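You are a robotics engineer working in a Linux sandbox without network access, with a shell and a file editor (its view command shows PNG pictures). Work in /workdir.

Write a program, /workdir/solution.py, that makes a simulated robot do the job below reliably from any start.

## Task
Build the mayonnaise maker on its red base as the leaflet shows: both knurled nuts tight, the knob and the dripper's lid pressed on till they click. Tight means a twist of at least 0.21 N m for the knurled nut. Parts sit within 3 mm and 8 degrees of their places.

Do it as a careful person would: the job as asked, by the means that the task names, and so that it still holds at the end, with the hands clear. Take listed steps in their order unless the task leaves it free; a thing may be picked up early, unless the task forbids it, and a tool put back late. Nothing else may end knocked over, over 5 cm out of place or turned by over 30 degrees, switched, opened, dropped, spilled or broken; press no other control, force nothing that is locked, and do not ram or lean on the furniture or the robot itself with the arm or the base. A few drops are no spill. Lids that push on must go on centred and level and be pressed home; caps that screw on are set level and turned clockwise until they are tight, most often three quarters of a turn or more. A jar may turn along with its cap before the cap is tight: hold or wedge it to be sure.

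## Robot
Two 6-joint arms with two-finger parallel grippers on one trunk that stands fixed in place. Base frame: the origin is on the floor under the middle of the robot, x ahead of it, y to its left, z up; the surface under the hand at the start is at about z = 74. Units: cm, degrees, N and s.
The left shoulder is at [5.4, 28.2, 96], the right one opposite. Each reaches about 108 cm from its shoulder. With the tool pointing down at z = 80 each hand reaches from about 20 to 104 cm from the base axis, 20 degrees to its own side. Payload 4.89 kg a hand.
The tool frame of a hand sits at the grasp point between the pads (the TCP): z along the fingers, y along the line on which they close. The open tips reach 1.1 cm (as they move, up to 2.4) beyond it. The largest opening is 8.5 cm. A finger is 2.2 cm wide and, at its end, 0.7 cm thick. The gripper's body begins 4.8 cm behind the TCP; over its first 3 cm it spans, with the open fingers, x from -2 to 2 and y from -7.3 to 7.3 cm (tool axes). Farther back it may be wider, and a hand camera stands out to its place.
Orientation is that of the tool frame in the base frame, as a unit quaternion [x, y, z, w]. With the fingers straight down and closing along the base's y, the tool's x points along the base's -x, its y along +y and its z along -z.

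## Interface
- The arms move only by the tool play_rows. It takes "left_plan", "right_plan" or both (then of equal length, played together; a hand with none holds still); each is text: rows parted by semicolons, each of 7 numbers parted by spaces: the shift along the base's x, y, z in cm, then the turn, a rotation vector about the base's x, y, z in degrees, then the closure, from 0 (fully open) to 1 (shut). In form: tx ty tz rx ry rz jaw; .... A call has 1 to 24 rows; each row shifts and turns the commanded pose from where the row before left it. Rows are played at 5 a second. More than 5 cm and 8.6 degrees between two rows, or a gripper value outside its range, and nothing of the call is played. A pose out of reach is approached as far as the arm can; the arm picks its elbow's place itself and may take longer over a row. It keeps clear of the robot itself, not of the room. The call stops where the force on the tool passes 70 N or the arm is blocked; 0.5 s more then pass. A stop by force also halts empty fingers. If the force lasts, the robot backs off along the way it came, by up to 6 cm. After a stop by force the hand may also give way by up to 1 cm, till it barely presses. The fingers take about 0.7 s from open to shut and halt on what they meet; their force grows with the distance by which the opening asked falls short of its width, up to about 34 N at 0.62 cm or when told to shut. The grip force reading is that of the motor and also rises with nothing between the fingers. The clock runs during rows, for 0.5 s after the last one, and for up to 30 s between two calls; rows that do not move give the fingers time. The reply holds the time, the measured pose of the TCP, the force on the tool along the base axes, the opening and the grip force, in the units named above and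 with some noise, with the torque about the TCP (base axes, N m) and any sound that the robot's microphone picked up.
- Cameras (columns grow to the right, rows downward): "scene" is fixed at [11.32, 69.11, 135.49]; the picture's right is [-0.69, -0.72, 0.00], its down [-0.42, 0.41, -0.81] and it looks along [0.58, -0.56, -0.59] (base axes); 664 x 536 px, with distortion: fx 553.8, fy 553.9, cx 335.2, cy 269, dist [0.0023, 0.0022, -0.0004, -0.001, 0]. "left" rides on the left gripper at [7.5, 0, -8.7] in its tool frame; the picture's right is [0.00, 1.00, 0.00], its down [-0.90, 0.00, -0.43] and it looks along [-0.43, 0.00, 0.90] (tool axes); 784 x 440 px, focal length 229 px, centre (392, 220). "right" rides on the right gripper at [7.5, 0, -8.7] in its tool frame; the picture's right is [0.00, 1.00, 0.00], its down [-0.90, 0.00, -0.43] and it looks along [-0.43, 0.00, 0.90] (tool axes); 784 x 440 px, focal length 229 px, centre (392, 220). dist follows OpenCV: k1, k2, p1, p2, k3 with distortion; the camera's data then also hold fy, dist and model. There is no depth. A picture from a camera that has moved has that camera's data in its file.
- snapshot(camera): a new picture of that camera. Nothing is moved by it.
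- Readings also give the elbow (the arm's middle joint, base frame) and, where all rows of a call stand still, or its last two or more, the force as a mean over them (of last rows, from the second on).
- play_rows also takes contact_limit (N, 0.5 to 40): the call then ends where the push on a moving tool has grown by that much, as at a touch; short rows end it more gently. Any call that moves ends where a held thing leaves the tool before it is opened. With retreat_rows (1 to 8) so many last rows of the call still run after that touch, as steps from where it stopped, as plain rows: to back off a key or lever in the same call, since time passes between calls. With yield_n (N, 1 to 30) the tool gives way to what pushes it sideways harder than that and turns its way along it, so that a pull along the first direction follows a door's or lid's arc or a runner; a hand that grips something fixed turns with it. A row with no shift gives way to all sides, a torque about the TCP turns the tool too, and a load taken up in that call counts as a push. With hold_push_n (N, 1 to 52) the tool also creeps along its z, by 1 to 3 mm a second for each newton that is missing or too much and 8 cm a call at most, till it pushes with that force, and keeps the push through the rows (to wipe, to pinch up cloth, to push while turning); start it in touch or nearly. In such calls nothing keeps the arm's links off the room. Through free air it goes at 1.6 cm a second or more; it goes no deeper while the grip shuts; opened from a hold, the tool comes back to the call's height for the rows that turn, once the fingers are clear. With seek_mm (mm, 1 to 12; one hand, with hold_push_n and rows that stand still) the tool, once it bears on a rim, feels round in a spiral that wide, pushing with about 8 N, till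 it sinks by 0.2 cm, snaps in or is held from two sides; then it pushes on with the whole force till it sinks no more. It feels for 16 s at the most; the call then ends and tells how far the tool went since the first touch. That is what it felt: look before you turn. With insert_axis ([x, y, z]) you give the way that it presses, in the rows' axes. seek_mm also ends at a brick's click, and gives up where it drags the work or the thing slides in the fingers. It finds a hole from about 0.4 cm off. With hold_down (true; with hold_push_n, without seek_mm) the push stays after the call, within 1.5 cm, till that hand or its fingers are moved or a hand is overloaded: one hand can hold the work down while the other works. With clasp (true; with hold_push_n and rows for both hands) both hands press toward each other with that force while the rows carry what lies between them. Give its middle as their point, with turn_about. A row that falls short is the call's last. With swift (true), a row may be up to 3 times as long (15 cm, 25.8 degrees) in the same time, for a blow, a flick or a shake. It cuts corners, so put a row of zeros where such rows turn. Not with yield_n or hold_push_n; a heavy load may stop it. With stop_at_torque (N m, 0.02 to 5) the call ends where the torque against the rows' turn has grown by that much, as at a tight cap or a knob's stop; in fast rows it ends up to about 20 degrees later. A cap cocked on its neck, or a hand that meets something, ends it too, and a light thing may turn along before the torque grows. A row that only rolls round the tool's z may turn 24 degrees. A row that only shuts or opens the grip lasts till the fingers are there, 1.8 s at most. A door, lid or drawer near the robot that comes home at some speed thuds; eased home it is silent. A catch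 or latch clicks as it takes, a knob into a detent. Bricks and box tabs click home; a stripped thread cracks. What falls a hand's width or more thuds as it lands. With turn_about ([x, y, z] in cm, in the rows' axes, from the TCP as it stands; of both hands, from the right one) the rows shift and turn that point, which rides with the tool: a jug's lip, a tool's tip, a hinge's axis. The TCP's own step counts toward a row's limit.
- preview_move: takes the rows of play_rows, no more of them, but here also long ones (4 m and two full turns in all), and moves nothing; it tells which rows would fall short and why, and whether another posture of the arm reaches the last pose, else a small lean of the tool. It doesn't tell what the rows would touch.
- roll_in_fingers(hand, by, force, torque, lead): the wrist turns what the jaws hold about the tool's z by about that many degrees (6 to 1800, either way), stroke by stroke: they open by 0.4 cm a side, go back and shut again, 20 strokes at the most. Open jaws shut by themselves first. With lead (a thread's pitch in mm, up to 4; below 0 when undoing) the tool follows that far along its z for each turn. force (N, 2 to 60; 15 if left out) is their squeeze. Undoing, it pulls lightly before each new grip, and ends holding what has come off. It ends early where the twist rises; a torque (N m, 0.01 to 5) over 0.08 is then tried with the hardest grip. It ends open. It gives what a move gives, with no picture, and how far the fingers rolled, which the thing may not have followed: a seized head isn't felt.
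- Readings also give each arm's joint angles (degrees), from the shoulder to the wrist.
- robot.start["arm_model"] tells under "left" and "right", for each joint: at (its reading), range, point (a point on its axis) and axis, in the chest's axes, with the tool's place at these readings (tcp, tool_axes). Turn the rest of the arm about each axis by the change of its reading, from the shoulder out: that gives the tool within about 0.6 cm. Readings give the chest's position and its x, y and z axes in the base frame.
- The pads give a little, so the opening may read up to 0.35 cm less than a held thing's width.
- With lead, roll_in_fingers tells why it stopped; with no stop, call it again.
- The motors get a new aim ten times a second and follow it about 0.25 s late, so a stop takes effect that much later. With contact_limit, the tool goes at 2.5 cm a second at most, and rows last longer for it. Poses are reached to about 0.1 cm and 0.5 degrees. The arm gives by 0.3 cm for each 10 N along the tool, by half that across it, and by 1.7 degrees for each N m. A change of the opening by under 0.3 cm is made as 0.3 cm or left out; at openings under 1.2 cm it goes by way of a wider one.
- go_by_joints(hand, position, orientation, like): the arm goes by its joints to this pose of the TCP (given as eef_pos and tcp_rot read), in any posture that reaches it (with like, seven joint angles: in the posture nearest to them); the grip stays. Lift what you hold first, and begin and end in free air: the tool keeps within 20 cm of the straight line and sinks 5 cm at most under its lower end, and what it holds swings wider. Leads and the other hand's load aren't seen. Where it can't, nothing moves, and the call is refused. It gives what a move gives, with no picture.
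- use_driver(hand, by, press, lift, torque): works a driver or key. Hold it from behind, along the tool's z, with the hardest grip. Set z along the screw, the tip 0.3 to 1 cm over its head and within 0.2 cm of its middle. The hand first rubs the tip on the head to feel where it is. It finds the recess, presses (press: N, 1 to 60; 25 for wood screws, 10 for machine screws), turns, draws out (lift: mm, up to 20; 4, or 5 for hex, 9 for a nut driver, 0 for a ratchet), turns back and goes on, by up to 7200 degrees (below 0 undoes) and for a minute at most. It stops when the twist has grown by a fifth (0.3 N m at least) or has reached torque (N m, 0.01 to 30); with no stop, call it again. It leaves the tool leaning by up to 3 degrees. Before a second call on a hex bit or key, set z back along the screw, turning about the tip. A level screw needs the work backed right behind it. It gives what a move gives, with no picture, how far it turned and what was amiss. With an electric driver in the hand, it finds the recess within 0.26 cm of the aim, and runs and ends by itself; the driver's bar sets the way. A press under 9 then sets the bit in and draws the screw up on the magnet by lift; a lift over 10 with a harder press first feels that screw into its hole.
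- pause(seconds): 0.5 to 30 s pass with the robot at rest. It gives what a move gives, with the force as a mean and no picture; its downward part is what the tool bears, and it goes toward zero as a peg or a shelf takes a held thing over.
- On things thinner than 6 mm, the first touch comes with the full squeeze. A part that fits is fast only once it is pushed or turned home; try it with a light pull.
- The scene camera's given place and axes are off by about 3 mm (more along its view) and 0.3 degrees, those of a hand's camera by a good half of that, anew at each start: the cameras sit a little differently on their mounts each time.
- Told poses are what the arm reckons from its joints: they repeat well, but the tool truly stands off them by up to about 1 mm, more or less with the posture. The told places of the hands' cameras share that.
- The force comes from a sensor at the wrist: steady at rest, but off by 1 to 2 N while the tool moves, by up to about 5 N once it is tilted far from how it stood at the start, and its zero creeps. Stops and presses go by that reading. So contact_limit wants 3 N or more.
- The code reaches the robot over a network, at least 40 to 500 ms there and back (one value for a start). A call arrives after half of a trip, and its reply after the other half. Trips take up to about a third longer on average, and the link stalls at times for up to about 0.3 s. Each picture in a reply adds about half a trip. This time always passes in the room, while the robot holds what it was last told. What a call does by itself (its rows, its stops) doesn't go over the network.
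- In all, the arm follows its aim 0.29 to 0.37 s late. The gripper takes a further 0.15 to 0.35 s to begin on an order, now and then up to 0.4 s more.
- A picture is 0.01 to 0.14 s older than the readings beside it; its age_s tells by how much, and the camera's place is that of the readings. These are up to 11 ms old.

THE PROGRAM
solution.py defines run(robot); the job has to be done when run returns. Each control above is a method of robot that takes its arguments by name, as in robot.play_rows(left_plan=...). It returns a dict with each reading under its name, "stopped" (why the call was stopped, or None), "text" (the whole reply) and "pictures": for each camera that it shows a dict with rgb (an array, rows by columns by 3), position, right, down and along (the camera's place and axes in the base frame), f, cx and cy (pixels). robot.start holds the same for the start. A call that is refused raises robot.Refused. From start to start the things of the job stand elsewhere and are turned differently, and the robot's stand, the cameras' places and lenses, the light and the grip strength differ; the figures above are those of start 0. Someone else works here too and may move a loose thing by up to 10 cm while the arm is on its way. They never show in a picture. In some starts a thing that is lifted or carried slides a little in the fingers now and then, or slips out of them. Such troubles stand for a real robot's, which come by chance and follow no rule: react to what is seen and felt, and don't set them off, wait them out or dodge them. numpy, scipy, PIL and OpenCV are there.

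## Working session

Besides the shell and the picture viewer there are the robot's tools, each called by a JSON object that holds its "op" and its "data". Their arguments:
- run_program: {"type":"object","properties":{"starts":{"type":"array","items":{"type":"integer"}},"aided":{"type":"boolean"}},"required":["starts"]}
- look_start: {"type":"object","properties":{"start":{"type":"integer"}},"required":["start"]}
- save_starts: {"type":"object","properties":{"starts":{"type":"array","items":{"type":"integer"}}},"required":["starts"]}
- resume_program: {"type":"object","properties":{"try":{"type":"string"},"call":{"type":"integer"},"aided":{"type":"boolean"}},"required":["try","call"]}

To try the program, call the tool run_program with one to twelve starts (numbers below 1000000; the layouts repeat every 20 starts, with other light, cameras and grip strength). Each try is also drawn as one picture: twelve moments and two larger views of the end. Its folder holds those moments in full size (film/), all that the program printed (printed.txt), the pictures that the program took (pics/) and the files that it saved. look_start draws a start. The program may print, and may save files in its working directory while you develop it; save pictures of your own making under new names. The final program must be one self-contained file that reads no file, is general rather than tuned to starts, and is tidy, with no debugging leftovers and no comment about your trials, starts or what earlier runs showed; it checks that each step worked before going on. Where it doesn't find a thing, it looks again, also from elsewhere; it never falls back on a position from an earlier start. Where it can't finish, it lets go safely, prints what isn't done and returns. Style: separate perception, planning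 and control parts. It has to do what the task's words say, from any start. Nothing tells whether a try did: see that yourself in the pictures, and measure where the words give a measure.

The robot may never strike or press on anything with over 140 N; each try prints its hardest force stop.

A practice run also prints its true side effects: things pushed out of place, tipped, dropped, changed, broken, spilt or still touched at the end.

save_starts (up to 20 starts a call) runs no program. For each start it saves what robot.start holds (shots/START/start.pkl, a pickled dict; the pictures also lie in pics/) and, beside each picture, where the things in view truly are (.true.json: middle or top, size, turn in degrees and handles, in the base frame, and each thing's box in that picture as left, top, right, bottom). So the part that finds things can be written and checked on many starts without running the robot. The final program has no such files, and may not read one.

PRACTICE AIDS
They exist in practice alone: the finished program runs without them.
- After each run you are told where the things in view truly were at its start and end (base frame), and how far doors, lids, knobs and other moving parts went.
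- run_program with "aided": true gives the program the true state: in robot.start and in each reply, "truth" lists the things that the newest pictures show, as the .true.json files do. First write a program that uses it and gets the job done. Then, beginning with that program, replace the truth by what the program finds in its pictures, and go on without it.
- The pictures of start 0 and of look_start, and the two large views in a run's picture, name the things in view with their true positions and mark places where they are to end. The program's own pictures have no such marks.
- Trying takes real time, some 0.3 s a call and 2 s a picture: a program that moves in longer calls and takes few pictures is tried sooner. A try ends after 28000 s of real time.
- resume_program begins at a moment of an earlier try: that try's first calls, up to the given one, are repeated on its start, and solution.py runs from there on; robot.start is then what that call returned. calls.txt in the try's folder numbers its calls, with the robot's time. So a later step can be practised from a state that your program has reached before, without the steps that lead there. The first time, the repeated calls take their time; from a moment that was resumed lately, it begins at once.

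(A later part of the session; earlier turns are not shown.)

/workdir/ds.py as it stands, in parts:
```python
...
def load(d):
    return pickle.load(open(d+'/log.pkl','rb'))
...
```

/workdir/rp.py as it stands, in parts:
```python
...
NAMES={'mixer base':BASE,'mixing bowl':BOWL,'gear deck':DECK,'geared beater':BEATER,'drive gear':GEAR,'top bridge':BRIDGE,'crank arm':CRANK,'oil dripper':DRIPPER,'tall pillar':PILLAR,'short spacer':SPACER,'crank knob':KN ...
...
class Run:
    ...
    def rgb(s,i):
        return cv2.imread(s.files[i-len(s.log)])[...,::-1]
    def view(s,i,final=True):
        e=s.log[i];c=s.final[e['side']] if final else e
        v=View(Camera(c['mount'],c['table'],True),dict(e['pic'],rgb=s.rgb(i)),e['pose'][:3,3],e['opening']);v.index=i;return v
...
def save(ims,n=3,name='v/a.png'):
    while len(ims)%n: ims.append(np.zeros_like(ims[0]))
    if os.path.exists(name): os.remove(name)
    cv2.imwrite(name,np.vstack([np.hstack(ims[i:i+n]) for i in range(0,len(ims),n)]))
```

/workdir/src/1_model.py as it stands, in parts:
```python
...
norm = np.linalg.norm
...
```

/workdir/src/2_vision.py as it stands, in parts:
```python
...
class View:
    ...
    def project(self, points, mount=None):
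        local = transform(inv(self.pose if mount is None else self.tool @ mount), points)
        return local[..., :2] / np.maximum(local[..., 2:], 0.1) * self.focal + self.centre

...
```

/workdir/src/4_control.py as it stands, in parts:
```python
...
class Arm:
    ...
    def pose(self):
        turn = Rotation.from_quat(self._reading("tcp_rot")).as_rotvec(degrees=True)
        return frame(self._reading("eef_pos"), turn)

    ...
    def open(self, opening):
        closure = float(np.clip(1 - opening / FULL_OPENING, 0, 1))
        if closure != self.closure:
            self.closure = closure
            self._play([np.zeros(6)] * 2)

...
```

```bash
cd /workdir && cat src/5_job.py; cat dev.py; cat rp.py
```

```text
# ======================================================================================
# The job
# ======================================================================================

ATTEMPTS = 6
NUDGES = [(0.0, 0.0)] + [tuple(radius * np.array([np.cos(angle), np.sin(angle)]))
                         for radius, first in ((0.1, 0.0), (0.2, 0.8)) for angle in first + np.arange(4) * np.pi / 2]
SEATED = 0.25
HOST_SPREADS = {BASE: KNOWN, DECK: KNOWN, CRANK: LEANING_ARM}
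THREAD_LEAD = 1.25
# Angle, squeeze and torque of each spell of screwing; a weak grip slips before the first torque is reached.
SCREWING = [(1800, 15, 0.3)] * 3 + [(900, 60, 0.3), (900, 60, 0.27), (1800, 60, 0.24), (1800, 60, 0.24)]


@dataclass
class Load:
    """A part in the fingers."""
    item: Item
    plan: Plan
    hold: np.ndarray            # its pose in the tool's frame


class Builder:
    def __init__(self, robot):
        self.link = Link(robot)
        self.arms = {side: Arm(self.link, side) for side in SHOULDERS}
        self.arm = self.arms["right"]
        self.world = World()
        self.planner = Planner(self.world)
        self.load = None
        self.placed = {}
        self.surveys = 0

    # ---- getting about and looking --------------------------------------------------

    def go(self, goal, exact=False):
        self.arm.travel(goal, self.planner.travel_height(), exact)

    def use(self, side):
        """Hands the work to one arm and gets the other out of its way."""
        if side != self.arm.side:
            self.go(PARKING[self.arm.side])
            self.arm = self.arms[side]

    def survey(self, thorough=False):
        """Looks over the whole table and takes stock of the parts."""
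        views = []
        for side in sorted(self.arms, key=lambda side: (side == self.arm.side) != bool(self.world.items)):
            self.use(side)
            self.arm.open(FULL_OPENING)
            for survey in SURVEYS if thorough else SURVEYS[:1]:
                for pose in survey[side]:
                    self.go(pose)
                    views.append(self.arm.look())
            if not self.arm.camera.calibrated:
                find_base(self.world, views)
                self.calibrate()
        take_stock(self.world, views)

    def calibrate(self):
        base, views = self.world.mounted(BASE), []
        for pose in self.planner.calibration_poses(self.arm.side):
            self.go(pose)
            views.append(self.arm.look())
        find_base(self.world, views)
        found = calibrate(self.arm.camera, at_height(base.pose, TABLE), views)
        if found.support < 0.6:
            self.arm.camera.mount = CAMERA_ON_TOOL
            raise Setback(f"the {self.arm.side} camera could not be calibrated")
        self.arm.camera.calibrated = True
        base.pose = found.pose

    def locate(self, item, views, spread):
        """Measures an item anew; it is a setback if it is not where it was expected."""
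        found = measure(item, views, spread, self.world.others(item))
        if found.support < SURE:
            raise Setback(f"the {item.kind.name} is not where it was")
        item.pose = found.pose

    def look_down_on(self, item, tool, aside=0.0):
        self.go(self.planner.overlook(self.arm.side, tool, item.pose[:3, 3], aside=aside))
        return self.arm.look()

    # ---- taking a part --------------------------------------------------------------

    def approach(self, item, goal, grip=None):
        """Puts the open fingers around an item, measuring it ever more closely on the way."""
        plan, side = self.planner.plan(item, goal, self.arm.side, grip), None
        while plan.side != side:
            side = plan.side
            self.use(side)
            views = [self.look_down_on(item, plan.take)]
            self.locate(item, views, ROUGH)
            plan = self.planner.plan(item, goal, side, grip)
        self.arm.open(plan.grip.width + plan.grip.room)
        self.go(raised(plan.take, item.kind.height - plan.grip.height + 1.5))
        views.append(self.arm.look())
        self.locate(item, views, CLOSE)
        take = plan.tool_at(item.pose)
        self.arm.move(at_height(take, self.arm.pose[2, 3]), exact=True)
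        if self.arm.feel(take, 6.0, 0.8) and self.arm.pose[2, 3] > take[2, 3] + 0.2:
            item.bad_grasps.append(take)
            raise Setback(f"the hand met something on its way to the {item.kind.name}")
        views.append(self.arm.look())
        self.locate(item, views, CLOSE)
        self.arm.move(plan.tool_at(item.pose), exact=True)
        return plan

    def grasp(self, plan):
        self.arm.shut()
        if not self.holds(plan.grip):
            raise Setback(f"the fingers closed to {self.arm.opening:.2f} cm, not to {plan.grip.width} cm")

    def holds(self, grip):
        return -0.27 < self.arm.opening - grip.width < 0.3

    def pick(self, item, goal):
        plan = self.approach(item, goal)
        self.grasp(plan)
        view = self.arm.look()
        gripped = fit(item.kind, [item.pose], [view], GRIPPED)
        if gripped.support > SURE:
            item.pose = gripped.pose
        self.load = Load(item, plan, inv(view.tool) @ item.pose)
        clear = max(item.pose[2, 3] + 2.5, TABLE + RACK + 0.5 if HOLDERS.get(item.kind) is RACK_TOP else 0)
        if self.arm.feel(self.tool_for(at_height(item.pose, clear)), 15.0, 0.6):
            raise Setback(f"the {item.kind.name} does not come free")
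        self.lift()
        self.check_hold()
        self.lift()

    # ---- carrying it ----------------------------------------------------------------

    @property
    def held_pose(self):
        return self.arm.pose @ self.load.hold

    def tool_for(self, part):
        return part @ inv(self.load.hold)

    def lift(self):
        rise = self.planner.carry_height(self.load.item) - self.held_pose[2, 3]
        if rise > 0:
            self.arm.move(raised(self.arm.pose, rise))

    def check_hold(self):
        """Looks at the part in the fingers, which may have slid."""
        view, load = self.arm.look(), self.load
        if not self.holds(load.plan.grip):
            raise Setback(f"the {load.item.kind.name} has slipped out")
        found = measure_held(load.item.kind, view.tool @ load.hold, view)
        if found.support > SURE:
            load.hold = inv(view.tool) @ found.pose
        return view

    def goal(self, step):
        return self.load.plan.spun(step.kind, self.world.seat(step), self.load.hold)

    def locate_host(self, step):
        """Measures the part that the held one goes onto, looking past the held one."""
        host, item = self.world.mounted(step.host), self.load.item
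        wide = step.kind in (DECK, BRIDGE)
        views, blockers = [], [other for other in self.world.others(host) if other is not item]
        for aside in (18, -18, 14) if wide else (0, 5, -5):
            above = self.tool_for(at_height(self.goal(step), self.planner.carry_height(item)))
            self.arm.move(self.planner.overlook(self.arm.side, above, self.goal(step)[:3, 3], above[2, 3], aside))
            views.append(self.check_hold())
            views[-1].load = Item(step.kind, self.held_pose)
            self.lift()
            found = measure(host, views, HOST_SPREADS.get(step.host, CLOSE), blockers)
            if found.support > SURE and found.count > 40 and len(views) > wide:
                if step.host is BASE:
                    self.world.move_built(found.pose)
                host.pose = turned_toward(found.pose, heading(host.pose), step.host.period)
                return
        raise Setback(f"the {step.host.name} is not where it was")

    # ---- setting it in its place ----------------------------------------------------

    def lower(self, goal, z, force=5.0, **options):
        """Feels down with the part's foot toward a height; gives the height that it got to."""
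        if self.held_pose[2, 3] > z:
            self.arm.feel(self.tool_for(at_height(goal, z)), force, **options)
        return self.held_pose[2, 3]

    def thread_on(self, step, nudge):
        """One try to put the held part on its guide and down to its seat; tells whether it is there."""
        mouth = self.world.mounted(step.host).pose[2, 3] + step.entry
        goal = shifted(self.goal(step), (*nudge, 0))
        rest = goal[2, 3] + step.proud
        self.arm.move(self.tool_for(at_height(goal, self.held_pose[2, 3])), exact=True)
        foot = self.lower(goal, max(rest - 0.35, mouth - 1.2))
        if foot < mouth - 0.9 and foot > rest + 1.0:
            self.lower(goal, rest + (1.3 if step.kind in (BEATER, BRIDGE) else 0.6), 12.0, pace=0.5)
        if foot < mouth - 0.9:
            foot = self.lower(goal, rest - 0.35)
        if foot > rest + SEATED:
            self.check_hold()
        if step.kind is GEAR and self.held_pose[2, 3] < mouth + 0.1:
            self.mesh(goal)
        if self.held_pose[2, 3] < rest + SEATED:
            return True
        foot = self.held_pose[2, 3]
        self.arm.feel(raised(self.arm.pose, mouth + 0.5 - foot if foot > mouth - 1.2 else 0.6), 15.0, 0.5)
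        return False

    def mesh(self, goal):
        """Rocks the gear till its teeth drop between those of the beaters."""
        for turn in (4, 8, -4, -8, 12, -12):
            foot = self.held_pose[2, 3]
            if foot < goal[2, 3] + SEATED:
                return
            self.arm.move(self.tool_for(at_height(goal @ upright(yaw=turn), foot + 0.15)), exact=True)
            self.lower(goal @ upright(yaw=turn), goal[2, 3] - 0.35, pace=0.2)

    def square_up(self):
        """Turns the gear or the crank, and the gears with it, into line with the base."""
        part = self.held_pose
        turn = wrap(heading(self.world.mounted(BASE).pose) - heading(part), self.load.item.kind.period)
        if abs(turn) > 1.5:
            self.arm.move(self.tool_for(raised(part, 0.1) @ upright(yaw=turn)), exact=True)

    def put(self, step):
        item = self.load.item
        self.locate_host(step)
        mouth = self.world.mounted(step.host).pose[2, 3] + step.entry
        self.arm.move(self.tool_for(at_height(self.goal(step), self.planner.carry_height(item))))
        self.check_hold()
        self.lower(self.goal(step), mouth + 0.6, 8.0, pace=0.8)
        if not any(self.thread_on(step, nudge) for nudge in NUDGES):
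            raise Setback(f"the {step.kind.name} does not go into its place")
        if step.kind in (GEAR, CRANK):
            self.square_up()
        self.release()
        if not self.in_place(step, item, step.proud):
            raise Setback(f"the {step.kind.name} is not in its place")

    def release(self):
        item, grip = self.load.item, self.load.plan.grip
        item.pose, self.load = self.held_pose, None
        self.withdraw(grip)

    def withdraw(self, grip):
        self.arm.open(grip.width + 0.35)
        self.arm.open(grip.width + min(grip.room, 1.4))
        self.arm.feel(raised(self.arm.pose, 3.0), 8.0, 1.0)

    def in_place(self, step, item, proud):
        """Looks whether an item is in its place, and books it as mounted if so."""
        seat = raised(self.world.seat(step), proud)
        spread, tool = LEANING if step.kind in (BRIDGE, CRANK) else CLOSE, self.arm.pose
        views = []
        for aside in (0, 6, -6):
            views.append(self.look_down_on(item, tool, aside))
            found = measure(item, views[-2:], spread, self.world.others(item))
            error = inv(seat) @ found.pose
            if found.support > SURE and norm(error[:2, 3]) < 0.28 and abs(error[2, 3]) < 0.35:
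                item.pose = turned_toward(found.pose, heading(seat), step.kind.period)
                item.mounted, self.placed[step] = True, item
                return True
        return False

    # ---- making it fast -------------------------------------------------------------

    def tighten(self, step, nut):
        plan = self.approach(nut, nut.pose)
        self.grasp(plan)
        lowest = plan.tool_at(self.world.seat(step))[2, 3]
        for spell in SCREWING:
            if self.arm.screw(*spell, THREAD_LEAD):
                break
            if self.arm.pose[2, 3] < lowest:
                self.arm.move(at_height(self.arm.pose, lowest), exact=True)
        else:
            raise Setback("the nut does not get tight")
        self.withdraw(plan.grip)
        nut.pose = self.world.seat(step)
        if not self.in_place(step, nut, 0.0):
            raise Setback("the nut has stopped short of the bridge")

    def press_home(self, step, item):
        fingertips = Grip(0.0, item.kind.height, pitches=(0,), room=0.0)
        plan = self.planner.plan(item, item.pose, self.arm.side, fingertips)
        if plan.side != self.arm.side:
            self.use(plan.side)
            self.locate(item, [self.look_down_on(item, plan.take)], ROUGH)
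        top = plan.tool_at(item.pose)
        self.arm.shut()
        self.go(raised(top, 1.0), exact=True)
        if not self.arm.feel(raised(top, -0.7), 4.0, 0.2):
            raise Setback(f"the fingers missed the {item.kind.name}")
        for force in (12, 18, 25, 35, 48):
            if not self.link.snaps:
                self.arm.press(force)
        self.arm.move(raised(top, 2.0))
        if not self.link.snaps:
            raise Setback(f"the {item.kind.name} does not click")
        self.arm.open(6.0)
        if not self.in_place(step, item, 0.0):
            raise Setback(f"the {item.kind.name} is not home")

    # ---- the steps, and what to do when they go wrong ---------------------------------

    def carry_out(self, step):
        if step not in self.placed:
            if not self.world.loose(step.kind):
                raise Setback(f"no {step.kind.name} is to be seen")
            seat = self.world.seat(step)
            self.pick(min(self.world.loose(step.kind), key=lambda item: norm(item.pose[:2, 3] - seat[:2, 3])), seat)
            self.link.snaps = 0
            self.put(step)
        if step.kind is NUT:
            self.tighten(step, self.placed[step])
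        elif step.proud:
            self.press_home(step, self.placed[step])

    def put_back(self):
        """Sets the held part down where it was taken from."""
        home = self.load.item.pose
        self.arm.feel(raised(self.arm.pose, max(self.planner.carry_height(self.load.item) - self.held_pose[2, 3], 0)),
                      15.0, 0.8)
        self.check_hold()
        self.arm.move(self.tool_for(at_height(home, self.held_pose[2, 3])), exact=True)
        self.lower(home, home[2, 3] - 0.3, 8.0, pace=0.5)
        self.release()

    def clear_hand(self):
        """Leaves the working hand empty and above everything."""
        if self.load and self.holds(self.load.plan.grip):
            self.put_back()
        self.load = None
        if self.arm.pose[2, 3] < self.planner.travel_height() - 0.5:
            self.arm.open(min(self.arm.opening + 1.2, FULL_OPENING))
            self.arm.feel(at_height(self.arm.pose, self.planner.travel_height()), 12.0, 1.0)

    def persist(self, step):
        """Carries out a step, looking over the table anew after each setback; tells whether it is done."""
        for attempt in range(ATTEMPTS):
            try:
                if attempt or not self.world.items:
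                    self.clear_hand()
                    self.survey(thorough=attempt > 1)
                self.carry_out(step)
                return True
            except Setback as setback:
                print(f"{step.kind.name}: {setback}")
        return False

    def build(self):
        """Follows the leaflet; gives the steps that are not done."""
        for number, step in enumerate(LEAFLET):
            if not self.persist(step):
                return LEAFLET[number:]
        return []

    def leave(self):
        for _ in range(3):
            try:
                self.clear_hand()
                self.go(PARKING[self.arm.side])
                return
            except Setback as setback:
                print(f"while clearing the hands: {setback}")


def run(robot):
    builder = Builder(robot)
    left_over = builder.build()
    builder.leave()
    if left_over:
        print("Not done:", ", ".join(step.kind.name for step in left_over))
    else:
        print("The mayonnaise maker is built.")

# ---------------- development harness (not part of the final program) ----------------
import pickle,traceback,sys,time
np.set_printoptions(suppress=True,precision=2,linewidth=200)
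NAMES={'mixer base':BASE,'mixing bowl':BOWL,'gear deck':DECK,'geared beater':BEATER,'drive gear':GEAR,'top bridge':BRIDGE,'crank arm':CRANK,'oil dripper':DRIPPER,'tall pillar':PILLAR,'short spacer':SPACER,'crank knob':KNOB,'dripper lid':LID,'knurled nut':NUT}
MID={'deck':(0,-.2),'bridge':(0,.9),'crank':(1.65,0)}
def tpose(t):
    k=NAMES[t['name']];m=MID.get(k.name,(0,0))
    return upright(*t['centre'][:2],t['foot_top_z'][0] if t['tilt']<1 else t['centre'][2]-k.height/2,t['yaw'])@frame((-m[0],-m[1],0))
D=dict(log=[],txt=None,link=None,calls=0,depth=0,step=-1)
def note(*a):
    t=D['link'].readings['t'] if D['link'] else 0
    print('%7.1f #%d'%(t,D['calls']),' '*D['depth'],*a,file=D['txt'],flush=True)
_print=print
_call=Link.call
def call(self,name,**k):
    D['link']=self
    try: r=_call(self,name,**k)
    except Setback as e: note('REFUSED',name,e);raise
    D['calls']+=1
    h=[l for l in r['text'].splitlines() if l.startswith('heard')]
    if h: note(*h)
    if name=='roll_in_fingers': note('roll',k['by'],k['force'],k['torque'],r['stopped'],[l for l in r['text'].splitlines() if l.startswith(('fingers r','strokes'))],'z',r[k['hand']+'_eef_pos'][2])
    elif r.get('stopped') and 'contact_limit' not in k or r.get('stopped') and 'force' not in r['stopped']: note('STOPPED',name,r['stopped'])
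    if name=='snapshot': D['pic']=r['pictures'][k['camera']]
    return r
Link.call=call
_look=Arm.look
def look(self):
    v=_look(self);p=D['pic'];v.index=len(D['log'])
    D['log'].append(dict(tag=sys._getframe(1).f_code.co_name,side=self.side,pic={k:x for k,x in p.items() if k!='rgb'},pose=self.pose,opening=self.opening,truth=self.link.readings.get('truth',[]),t=self.link.readings['t'],call=D['calls'],step=D['step'],mount=self.camera.mount,table=self.camera.table))
    return v
Arm.look=look
_fit=fit
def fit(kind,guesses,views,spread,blockers=()):
    f=_fit(kind,guesses,views,spread,blockers)
    name=[n for n,v in globals().items() if v is spread];name=name[0] if name else '?'
    if D.get('quiet'): return f
    T=[(tpose(t),t) for t in D['log'][views[-1].index]['truth'] if NAMES.get(t['name']) is kind];s=''
    if T:
        q,t=min(T,key=lambda q:norm(q[0][:3,3]-f.pose[:3,3]));s='err %s %.1f tilt %s'%(f.pose[:3,3]-q[:3,3],wrap(heading(f.pose)-heading(q),kind.period) if kind.period else 0,t['tilt'])
    c=inv(guesses[0])@f.pose
    note('fit',kind.name,name,[v.index for v in views],'sup %.2f n %d'%(f.support,f.count),'moved',f.pose[:3,3]-guesses[0][:3,3],turn_of(c).round(1),s)
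    return f
_stock=take_stock
def take_stock(world,views):
    D['quiet']=True
    try: _stock(world,views)
    finally: D['quiet']=False
    note('stock',*['%s%s'%(i.kind.name,np.r_[i.pose[:3,3],heading(i.pose)].round(1)) for i in world.items if not i.mounted or i.kind is BASE])
_feel=Arm.feel
def feel(self,goal,force=5.0,pace=.3,**o):
    r=_feel(self,goal,force,pace,**o)
    if r: note('touch at',force,'N short',self.pose[:3,3]-goal[:3,3],'F',self.force)
    return r
Arm.feel=feel
_move=Arm.move
def move(self,goal,exact=False):
    _move(self,goal,exact);e=inv(self.pose)@goal
    if exact and(norm(e[:3,3])>.1 or norm(turn_of(e))>.6): note('inexact',e[:3,3],turn_of(e))
Arm.move=move
def traced(name):
    f=getattr(Builder,name)
    def g(self,*a,**k):
        if name=='carry_out': D['step']=LEAFLET.index(a[0]);note('=====',D['step'],a[0].kind.name);D.setdefault('states',{}).setdefault(D['calls'],state(self))
        elif name=='thread_on': note(name,np.array(a[1]))
        else: note(name)
        D['depth']+=1
        try: r=f(self,*a,**k)
        except Setback as e:
            if not hasattr(e,'told'): note('SETBACK',e);e.told=1
            raise
        finally: D['depth']-=1
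        if name=='thread_on': note('  ->',r,'foot %.2f'%(self.held_pose[2,3]-self.goal(a[0])[2,3]-a[0].proud))
        if name=='approach': note('  ->',r.side,'pitch %.0f yaw %.0f -> %.0f'%(np.degrees(np.arccos(min(1,-r.take[2,2]))),heading(r.take),heading(r.put)))
        return r
    setattr(Builder,name,g)
for n in 'survey calibrate approach locate_host thread_on mesh square_up in_place tighten press_home put_back clear_hand carry_out'.split()+EXTRA_TRACE if 'EXTRA_TRACE' in globals() else 'survey calibrate approach locate_host thread_on mesh square_up in_place tighten press_home put_back clear_hand carry_out'.split(): traced(n)
def state(b):
    return dict(step=D['step'],side=b.arm.side,items=[(i.kind.name,i.pose.tolist(),i.mounted) for i in b.world.items],fix=[(i.kind.name,i.pose.tolist()) for i in b.world.fixtures],
        cams={s:(a.camera.mount.tolist(),a.camera.table.tolist(),a.closure) for s,a in b.arms.items()},placed={LEAFLET.index(s):b.world.items.index(i) for s,i in b.placed.items()})
def restore(b,S):
    K={k.name:k for k in globals().values() if isinstance(k,Kind)}
    b.world.items[:]=[Item(K[n],np.array(p),m) for n,p,m in S['items']];b.world.fixtures[:]=[Item(K[n],np.array(p)) for n,p in S['fix']]
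    for s,(m,t,c) in S['cams'].items(): a=b.arms[s];a.camera=Camera(np.array(m),np.array(t),True);a.closure=c
    b.placed={LEAFLET[int(s)]:b.world.items[i] for s,i in S['placed'].items()};b.arm=b.arms[S['side']]
def run(robot):
    D['txt']=open('notes.txt','w');b=Builder(robot);t0=time.process_time()
    try:
        first=0
        if globals().get('RESUME'): restore(b,RESUME);first=RESUME['step'];D['link']=b.link
        if globals().get('EXPERIMENT'): EXPERIMENT(b);return
        left=[]
        for n in range(first,globals().get('LAST',15)+1):
            if not b.persist(LEAFLET[n]): left=LEAFLET[n:];break
        b.leave();print('NOT DONE '+left[0].kind.name if left else 'built','t',b.link.readings['t'],'cpu %.0f'%(time.process_time()-t0))
    except Exception: note(traceback.format_exc());print('CRASH',traceback.format_exc()[-400:])
    finally: pickle.dump(dict(log=D['log'],states=D.get('states')),open('log.pkl','wb'))
"""replay helper: from rp import *; R=Run('runs/..')"""
import pickle,glob,os,sys,time
for f in sorted(glob.glob('/workdir/src/*.py')): exec(open(f).read())
np.set_printoptions(suppress=True,precision=2,linewidth=200)
NAMES={'mixer base':BASE,'mixing bowl':BOWL,'gear deck':DECK,'geared beater':BEATER,'drive gear':GEAR,'top bridge':BRIDGE,'crank arm':CRANK,'oil dripper':DRIPPER,'tall pillar':PILLAR,'short spacer':SPACER,'crank knob':KNOB,'dripper lid':LID,'knurled nut':NUT}
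KINDS={k.name:k for k in list(globals().values()) if isinstance(k,Kind)}
MID={'deck':(0,-.2),'bridge':(0,.9),'crank':(1.65,0)}
def tpose(t):
    k=NAMES[t['name']];m=MID.get(k.name,(0,0))
    return upright(*t['centre'][:2],t['foot_top_z'][0] if t['tilt']<1 else t['centre'][2]-k.height/2,t['yaw'])@frame((-m[0],-m[1],0))
class Run:
    def __init__(s,d):
        s.d=d;P=pickle.load(open(d+'/log.pkl','rb'));s.log=P['log'];s.states=P['states'] or {}
        s.final={e['side']:e for e in s.log};s.files=sorted((f for f in glob.glob(d+'/pics/*.png') if not os.path.basename(f).startswith('000_')),key=lambda f:int(os.path.basename(f).split('_')[0]))
    def rgb(s,i):
        return cv2.imread(s.files[i-len(s.log)])[...,::-1]
    def view(s,i,final=True):
        e=s.log[i];c=s.final[e['side']] if final else e
        v=View(Camera(c['mount'],c['table'],True),dict(e['pic'],rgb=s.rgb(i)),e['pose'][:3,3],e['opening']);v.index=i;return v
    def things(s,i): return [Item(NAMES[t['name']],tpose(t)) for t in s.log[i]['truth'] if t['name'] in NAMES]
    def idx(s,tag): return [i for i,e in enumerate(s.log) if e['tag']==tag]
    def world(s,i):
        S=s.states[max(c for c in s.states if c<=s.log[i]['call'])]
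        return World([Item(KINDS[n],np.array(p),m) for n,p,m in S['items']],[Item(KINDS[n],np.array(p)) for n,p in S['fix']])
def overlay(v,kind,pose,blockers=(),S=400,txt='',pad=1.25):
    tr=Trace(v,kind,pose,2,[Item(kind,pose),*blockers]).match();px=tr.pixels
    if len(px)==0: return np.zeros((S,S,3),np.uint8)
    c=(px.min(0)+px.max(0))/2;h=max((px.max(0)-px.min(0)).max()/2*pad,22);s=S/2/h
    M=np.array([[s,0,S/2-c[0]*s],[0,s,S/2-c[1]*s]]);im=cv2.warpAffine(np.clip(v.rgb[...,::-1]*100,0,255).astype(np.uint8),M,(S,S),flags=cv2.INTER_CUBIC)
    for p,q,w in zip(px,tr.found,tr.weight):
        a=((p-c)*s+S/2);b=((q-c)*s+S/2)
        cv2.circle(im,tuple((a*8).astype(int)),8,(255,0,255),-1,cv2.LINE_AA,3)
        if w>.1: cv2.circle(im,tuple((b*8).astype(int)),10,(0,255,0) if w>.5 else (0,200,255),-1,cv2.LINE_AA,3)
    cv2.putText(im,txt,(4,14),0,.5,(0,255,255),1);return im
def save(ims,n=3,name='v/a.png'):
    while len(ims)%n: ims.append(np.zeros_like(ims[0]))
    if os.path.exists(name): os.remove(name)
    cv2.imwrite(name,np.vstack([np.hstack(ims[i:i+n]) for i in range(0,len(ims),n)]))
```

View /workdir/start0/pics/000_scene.png

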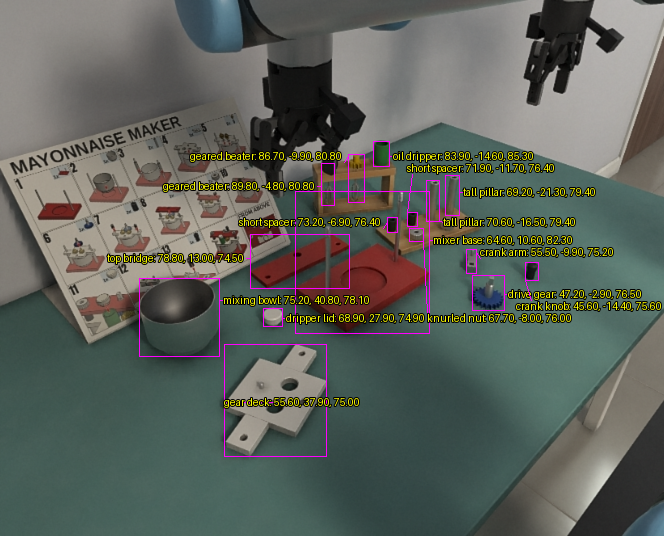

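```bash
cd /workdir && cat e4.py; cat drops.py; ls runs | tail -30; ls shots; python3 - <<'E'
import json,glob
f=glob.glob('shots/*/pics/000_scene.true.json')[0]
T=json.load(open(f))
T=T if isinstance(T,list) else T.get('things',T)
for t in T: print(t)
E
```

```text
def EXPERIMENT(b):
    import json
    rng=np.random.default_rng(int(abs(b.link.readings['right_eef_pos'][0])*100+b.link.readings['left_eef_pos'][0]*7))
    b.survey();drops=[]
    def truth():
        T={}
        for e in D['log'][-13:]:
            for t in e['truth']: T[(t['name'],tuple(t['centre']))]=t
        return list(T.values())
    def sweep():
        for side in sorted(b.arms,key=lambda s:s!=b.arm.side):
            b.use(side);b.arm.open(8.5)
            for S in SURVEYS:
                for pose in S[side]: b.go(pose);b.arm.look()
    kinds=[PILLAR,PILLAR,BEATER,BEATER,GEAR,SPACER,SPACER,NUT,NUT,DRIPPER,LID,CRANK,KNOB,BRIDGE,DECK,BOWL]
    order=list(rng.permutation(13))[:9]+[13+int(rng.integers(3))];gone=[]
    for n,k in enumerate(order):
        kind=kinds[k];its=[i for i in b.world.loose(kind) if i not in gone]
        if not its: continue
        it=its[0];gone.append(it);a=b.arm
        try:
            base=b.world.mounted(BASE).pose;goal=at_height(base,TABLE+17)@upright(float(rng.uniform(-8,8)))
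            plan=b.approach(it,goal);b.grasp(plan);a=b.arm;u=rng.uniform()
            h=b.planner.carry_height(it)-it.pose[2,3]
            if u<.6:
                rise=rng.uniform(3,max(h,3.5));a.feel(raised(a.pose,2.5),15,.6);a.move(raised(a.pose,rise-2.5))
            else:
                rise=h;a.feel(raised(a.pose,2.5),15,.6);a.move(raised(a.pose,h-2.5));s=(goal[:3,3]-it.pose[:3,3])*[1,1,0]*rng.uniform(0.1,1);a.move(shifted(a.pose,s))
            at=a.pose[:3,3]
            rows=['0 0 0.6 0 0 0 %.2f'%max(0,1-(plan.grip.width+2)/8.5)]*5 if u<.6 else ['0.4 0.4 0 0 0 0 %.2f'%max(0,1-(plan.grip.width+2)/8.5)]*5
            a.closure=max(0,1-(plan.grip.width+2)/8.5);b.link.call('play_rows',**{a.side+'_plan':';'.join(rows)});b.link.call('pause',seconds=2)
            drops.append(dict(kind=kind.name,rise=float(rise),carry=bool(u>=.6),at=at.tolist(),home=it.pose[:3,3].tolist()));note('dropped',drops[-1])
        except Setback as e:
            note('skip',e)
            try: b.load=None;b.clear_hand()
            except Setback: pass
    sweep();T=truth()
    for t in T:
        k=NAMES.get(t['name']);c=np.array(t['centre'])
        if k and k is not BASE and any(d['kind']==k.name for d in drops) and c[2]>70 and 25<c[0]<95:
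            side=b.arm.side if abs(c[1])<15 else 'left' if c[1]>0 else 'right'
            try:
                b.use(side);it=Item(k,upright(*c));tool=tool_pose(c,pitch=0 if c[0]<82 else 15);b.look_down_on(it,tool);D['log'][-1]['target']=t
            except Setback as e: note('skip',e)
    json.dump(dict(drops=drops,truth=truth()+T),open('drops.json','w'))
import sys,glob,re,pickle,numpy as np
for d in sorted(sum((glob.glob(a) for a in sys.argv[1:]),[])):
    N=open(d+'/notes.txt').read().splitlines();L=pickle.load(open(d+'/log.pkl','rb'))['log']
    for i,l in enumerate(N):
        if 'STOPPED' in l and 'left the tool' in l:
            c=int(l.split()[1][1:]);j=max(k for k,e in enumerate(L) if e['call']<c);e=L[j]
            st=[x for x in N[:i] if '=====' in x][-1].split()[-1];g=[x for x in N[:i] if 'GRIPPED' in x][-1]
            T=[t for t in L[min(j+2,len(L)-1)]['truth']+L[min(j+5,len(L)-1)]['truth'] if st in t['name'].split()[-1] or st==t['name'].split()[0]]
            print(d[5:],st,'t',l.split()[0],'gripped at',g.split()[0],'calls after',c-int(g.split()[1][1:]),re.search(r'row \d+',l).group(0),'thud' if 'thud' in N[i-1] else '','last view',e['tag'],e['pose'][:3,3].round(1),'->',sorted({(tuple(t['centre']),t['tilt']) for t in T}))
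013_start31
013_start32
014_start31
015_start23
016_start23
017_start23
018_start33
018_start34
018_start35
018_start36
018_start37
018_start38
018_start39
018_start40
018_start41
018_start42
018_start44
018_start45
019_start36
020_start36
021_start46
021_start47
021_start48
021_start49
021_start50
021_start51
021_start52
021_start53
021_start54
021_start55
0
1
10
11
12
13
14
15
16
17
18
19
2
3
4
5
6
7
8
9
{'name': 'mixer base', 'centre': [61.7, 11.7, 82.3], 'size': [21.0, 13.0, 16.7], 'yaw': -89.0, 'tilt': 0, 'foot_top_z': [74.0, 90.6], 'box': [318, 164, 462, 330]}
{'name': 'mixing bowl', 'centre': [75.5, 39.5, 78.1], 'size': [11.2, 11.0, 8.2], 'yaw': -80.0, 'tilt': 0, 'foot_top_z': [74.0, 82.2], 'box': [153, 261, 238, 347]}
{'name': 'gear deck', 'centre': [59.0, 36.5, 75.0], 'size': [20.0, 11.2, 2.1], 'yaw': -88.0, 'tilt': 0, 'foot_top_z': [74.0, 76.1], 'box': [230, 321, 349, 430]}
{'name': 'geared beater', 'centre': [80.2, -7.1, 80.8], 'size': [3.4, 3.4, 11.2], 'yaw': -64.0, 'tilt': 0, 'foot_top_z': [75.1, 86.4], 'box': [370, 119, 388, 137]}
{'name': 'geared beater', 'centre': [82.8, -12.5, 80.8], 'size': [3.4, 3.4, 11.2], 'yaw': -64.0, 'tilt': 0, 'foot_top_z': [75.1, 86.4], 'box': [378, 103, 396, 120]}
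{'name': 'drive gear', 'centre': [50.0, 3.9, 76.5], 'size': [5.4, 5.4, 5.1], 'yaw': -99.0, 'tilt': 0, 'foot_top_z': [74.0, 79.1], 'box': [462, 257, 497, 295]}
{'name': 'top bridge', 'centre': [78.1, 12.5, 74.5], 'size': [20.0, 5.4, 1.0], 'yaw': -86.0, 'tilt': 0, 'foot_top_z': [74.0, 75.0], 'box': [263, 194, 361, 269]}
{'name': 'crank arm', 'centre': [52.5, -11.0, 75.2], 'size': [5.0, 1.7, 2.4], 'yaw': -82.0, 'tilt': 0, 'foot_top_z': [74.0, 76.4], 'box': [503, 214, 523, 240]}
{'name': 'oil dripper', 'centre': [85.3, -17.4, 85.3], 'size': [3.2, 3.2, 6.6], 'yaw': -64.0, 'tilt': 0, 'foot_top_z': [82.0, 88.6], 'box': [384, 95, 401, 105]}
{'name': 'tall pillar', 'centre': [71.5, -13.6, 79.4], 'size': [1.8, 1.8, 8.5], 'yaw': -92.0, 'tilt': 0, 'foot_top_z': [75.2, 83.7], 'box': [430, 134, 444, 178]}
{'name': 'short spacer', 'centre': [71.9, -3.6, 76.4], 'size': [1.8, 1.8, 2.5], 'yaw': -92.0, 'tilt': 0, 'foot_top_z': [75.2, 77.7], 'box': [395, 184, 406, 201]}
{'name': 'tall pillar', 'centre': [71.3, -18.6, 79.4], 'size': [1.8, 1.8, 8.5], 'yaw': -92.0, 'tilt': 0, 'foot_top_z': [75.2, 83.7], 'box': [446, 124, 461, 167]}
{'name': 'short spacer', 'centre': [71.7, -8.6, 76.4], 'size': [1.8, 1.8, 2.5], 'yaw': -92.0, 'tilt': 0, 'foot_top_z': [75.2, 77.7], 'box': [413, 173, 423, 190]}
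{'name': 'crank knob', 'centre': [54.7, -23.8, 75.6], 'size': [1.9, 1.9, 3.2], 'yaw': -109.0, 'tilt': 0, 'foot_top_z': [74.0, 77.2], 'box': [534, 177, 547, 196]}
{'name': 'dripper lid', 'centre': [79.9, 26.2, 74.9], 'size': [3.2, 3.2, 1.9], 'yaw': -81.0, 'tilt': 0, 'foot_top_z': [74.0, 75.9], 'box': [237, 253, 258, 271]}
{'name': 'knurled nut', 'centre': [66.8, -5.9, 76.0], 'size': [2.8, 2.8, 1.6], 'yaw': -92.0, 'tilt': 0, 'foot_top_z': [75.2, 76.8], 'box': [422, 193, 439, 208]}
```

```bash
cd /workdir && cat > t_crop.py <<'E'
from rp import *
ims=[]
for d in sorted(glob.glob('runs/021_*')):
    R=Run(d)
    for i,e in enumerate(R.log):
        t=e.get('target')
        if t and t['tilt']>8:
            v=R.view(i);c=np.array(t['centre']);p=v.project(c[None])[0];dist=norm(v.pose[:3,3]-c);h=max(max(t['size'])*0.62,2.6)*229/dist;S=170;s=S/2/h
            im=cv2.warpAffine(np.clip(v.rgb[...,::-1]*100,0,255).astype(np.uint8),np.array([[s,0,S/2-p[0]*s],[0,s,S/2-p[1]*s]]),(S,S),flags=cv2.INTER_CUBIC)
            cv2.putText(im,'%s %s t%d'%(d[-2:],NAMES[t['name']].name,t['tilt']),(2,12),0,.42,(0,255,255),1);ims.append((t['name'],im));print(d[-2:],i,t['name'],t['centre'],t['size'],t['yaw'],t['tilt'],t['foot_top_z'])
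save([im for n,im in sorted(ims,key=lambda a:a[0])],7)
E
python3 t_crop.py; grep -h -i -A3 "side eff" runs/018_start3[47]/*.txt | head -20; ls runs/018_start34
```

```text
46 60 mixing bowl [73.7, 22.9, 78.6] [11.2, 11.0, 8.2] 96.0 175 [73.8, 83.4]
46 64 crank arm [59.5, -9.6, 75.3] [5.0, 1.7, 2.4] 151.0 97 [73.7, 76.9]
46 66 short spacer [79.4, 9.0, 75.8] [1.8, 1.8, 2.5] 6.0 90 [74.7, 77.0]
46 67 dripper lid [71.1, 14.4, 75.4] [3.2, 3.2, 1.9] -12.0 55 [73.3, 77.5]
47 63 geared beater [76.5, -9.0, 75.4] [3.4, 3.4, 11.2] 165.0 85 [72.6, 78.2]
48 63 geared beater [85.6, -2.0, 75.4] [3.4, 3.4, 11.2] -57.0 85 [72.7, 78.2]
48 65 crank arm [44.9, 12.2, 74.8] [5.0, 1.7, 2.4] 164.0 90 [73.9, 75.8]
48 69 crank knob [48.0, 2.5, 74.9] [1.9, 1.9, 3.2] -121.0 86 [73.6, 76.1]
48 70 dripper lid [77.0, 15.5, 75.9] [3.2, 3.2, 1.9] 116.0 180 [75.0, 76.9]
49 62 geared beater [70.8, -3.1, 77.4] [3.4, 3.4, 11.2] -41.0 56 [72.4, 82.4]
49 64 top bridge [73.3, 16.3, 74.5] [20.0, 5.4, 1.0] -78.0 180 [74.0, 75.0]
49 65 crank arm [61.9, -1.8, 76.1] [5.0, 1.7, 2.4] -127.0 69 [73.9, 78.3]
49 66 tall pillar [65.3, -10.8, 76.0] [1.8, 1.8, 8.5] -47.0 90 [74.9, 77.2]
49 70 crank knob [53.4, -24.0, 74.9] [1.9, 1.9, 3.2] -29.0 87 [73.5, 76.3]
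50 66 dripper lid [81.6, 33.7, 74.9] [3.2, 3.2, 1.9] -6.0 180 [74.0, 75.9]
51 63 geared beater [77.3, 0.7, 75.4] [3.4, 3.4, 11.2] 38.0 85 [72.5, 78.3]
52 61 mixing bowl [59.5, 29.3, 78.7] [11.2, 11.0, 8.2] 60.0 174 [73.9, 83.5]
52 65 short spacer [61.8, -4.1, 74.8] [1.8, 1.8, 2.5] 99.0 90 [73.7, 76.0]
54 63 geared beater [83.0, -5.8, 75.4] [3.4, 3.4, 11.2] 104.0 85 [72.5, 78.3]
54 65 oil dripper [64.0, 17.5, 77.8] [3.2, 3.2, 6.6] 163.0 90 [75.8, 79.8]
54 66 tall pillar [68.6, -4.6, 75.8] [1.8, 1.8, 8.5] 155.0 76 [73.7, 77.9]
54 68 tall pillar [62.5, 13.9, 76.8] [1.8, 1.8, 8.5] 22.0 84 [75.2, 78.4]
54 69 short spacer [71.6, 6.3, 74.8] [1.8, 1.8, 2.5] 70.0 90 [73.7, 76.0]
55 59 mixing bowl [71.2, 20.6, 79.0] [11.2, 11.0, 8.2] 100.0 170 [73.7, 84.3]
55 61 geared beater [81.4, 7.7, 75.4] [3.4, 3.4, 11.2] 175.0 85 [72.5, 78.3]
55 62 drive gear [54.3, -3.4, 75.5] [5.4, 5.4, 5.1] 30.0 121 [71.9, 79.2]
55 63 crank arm [58.2, -6.4, 74.8] [5.0, 1.7, 2.4] -18.0 166 [73.0, 76.6]
calls.txt
film
film.png
log.pkl
notes.txt
pics
printed.txt
solution.py
```

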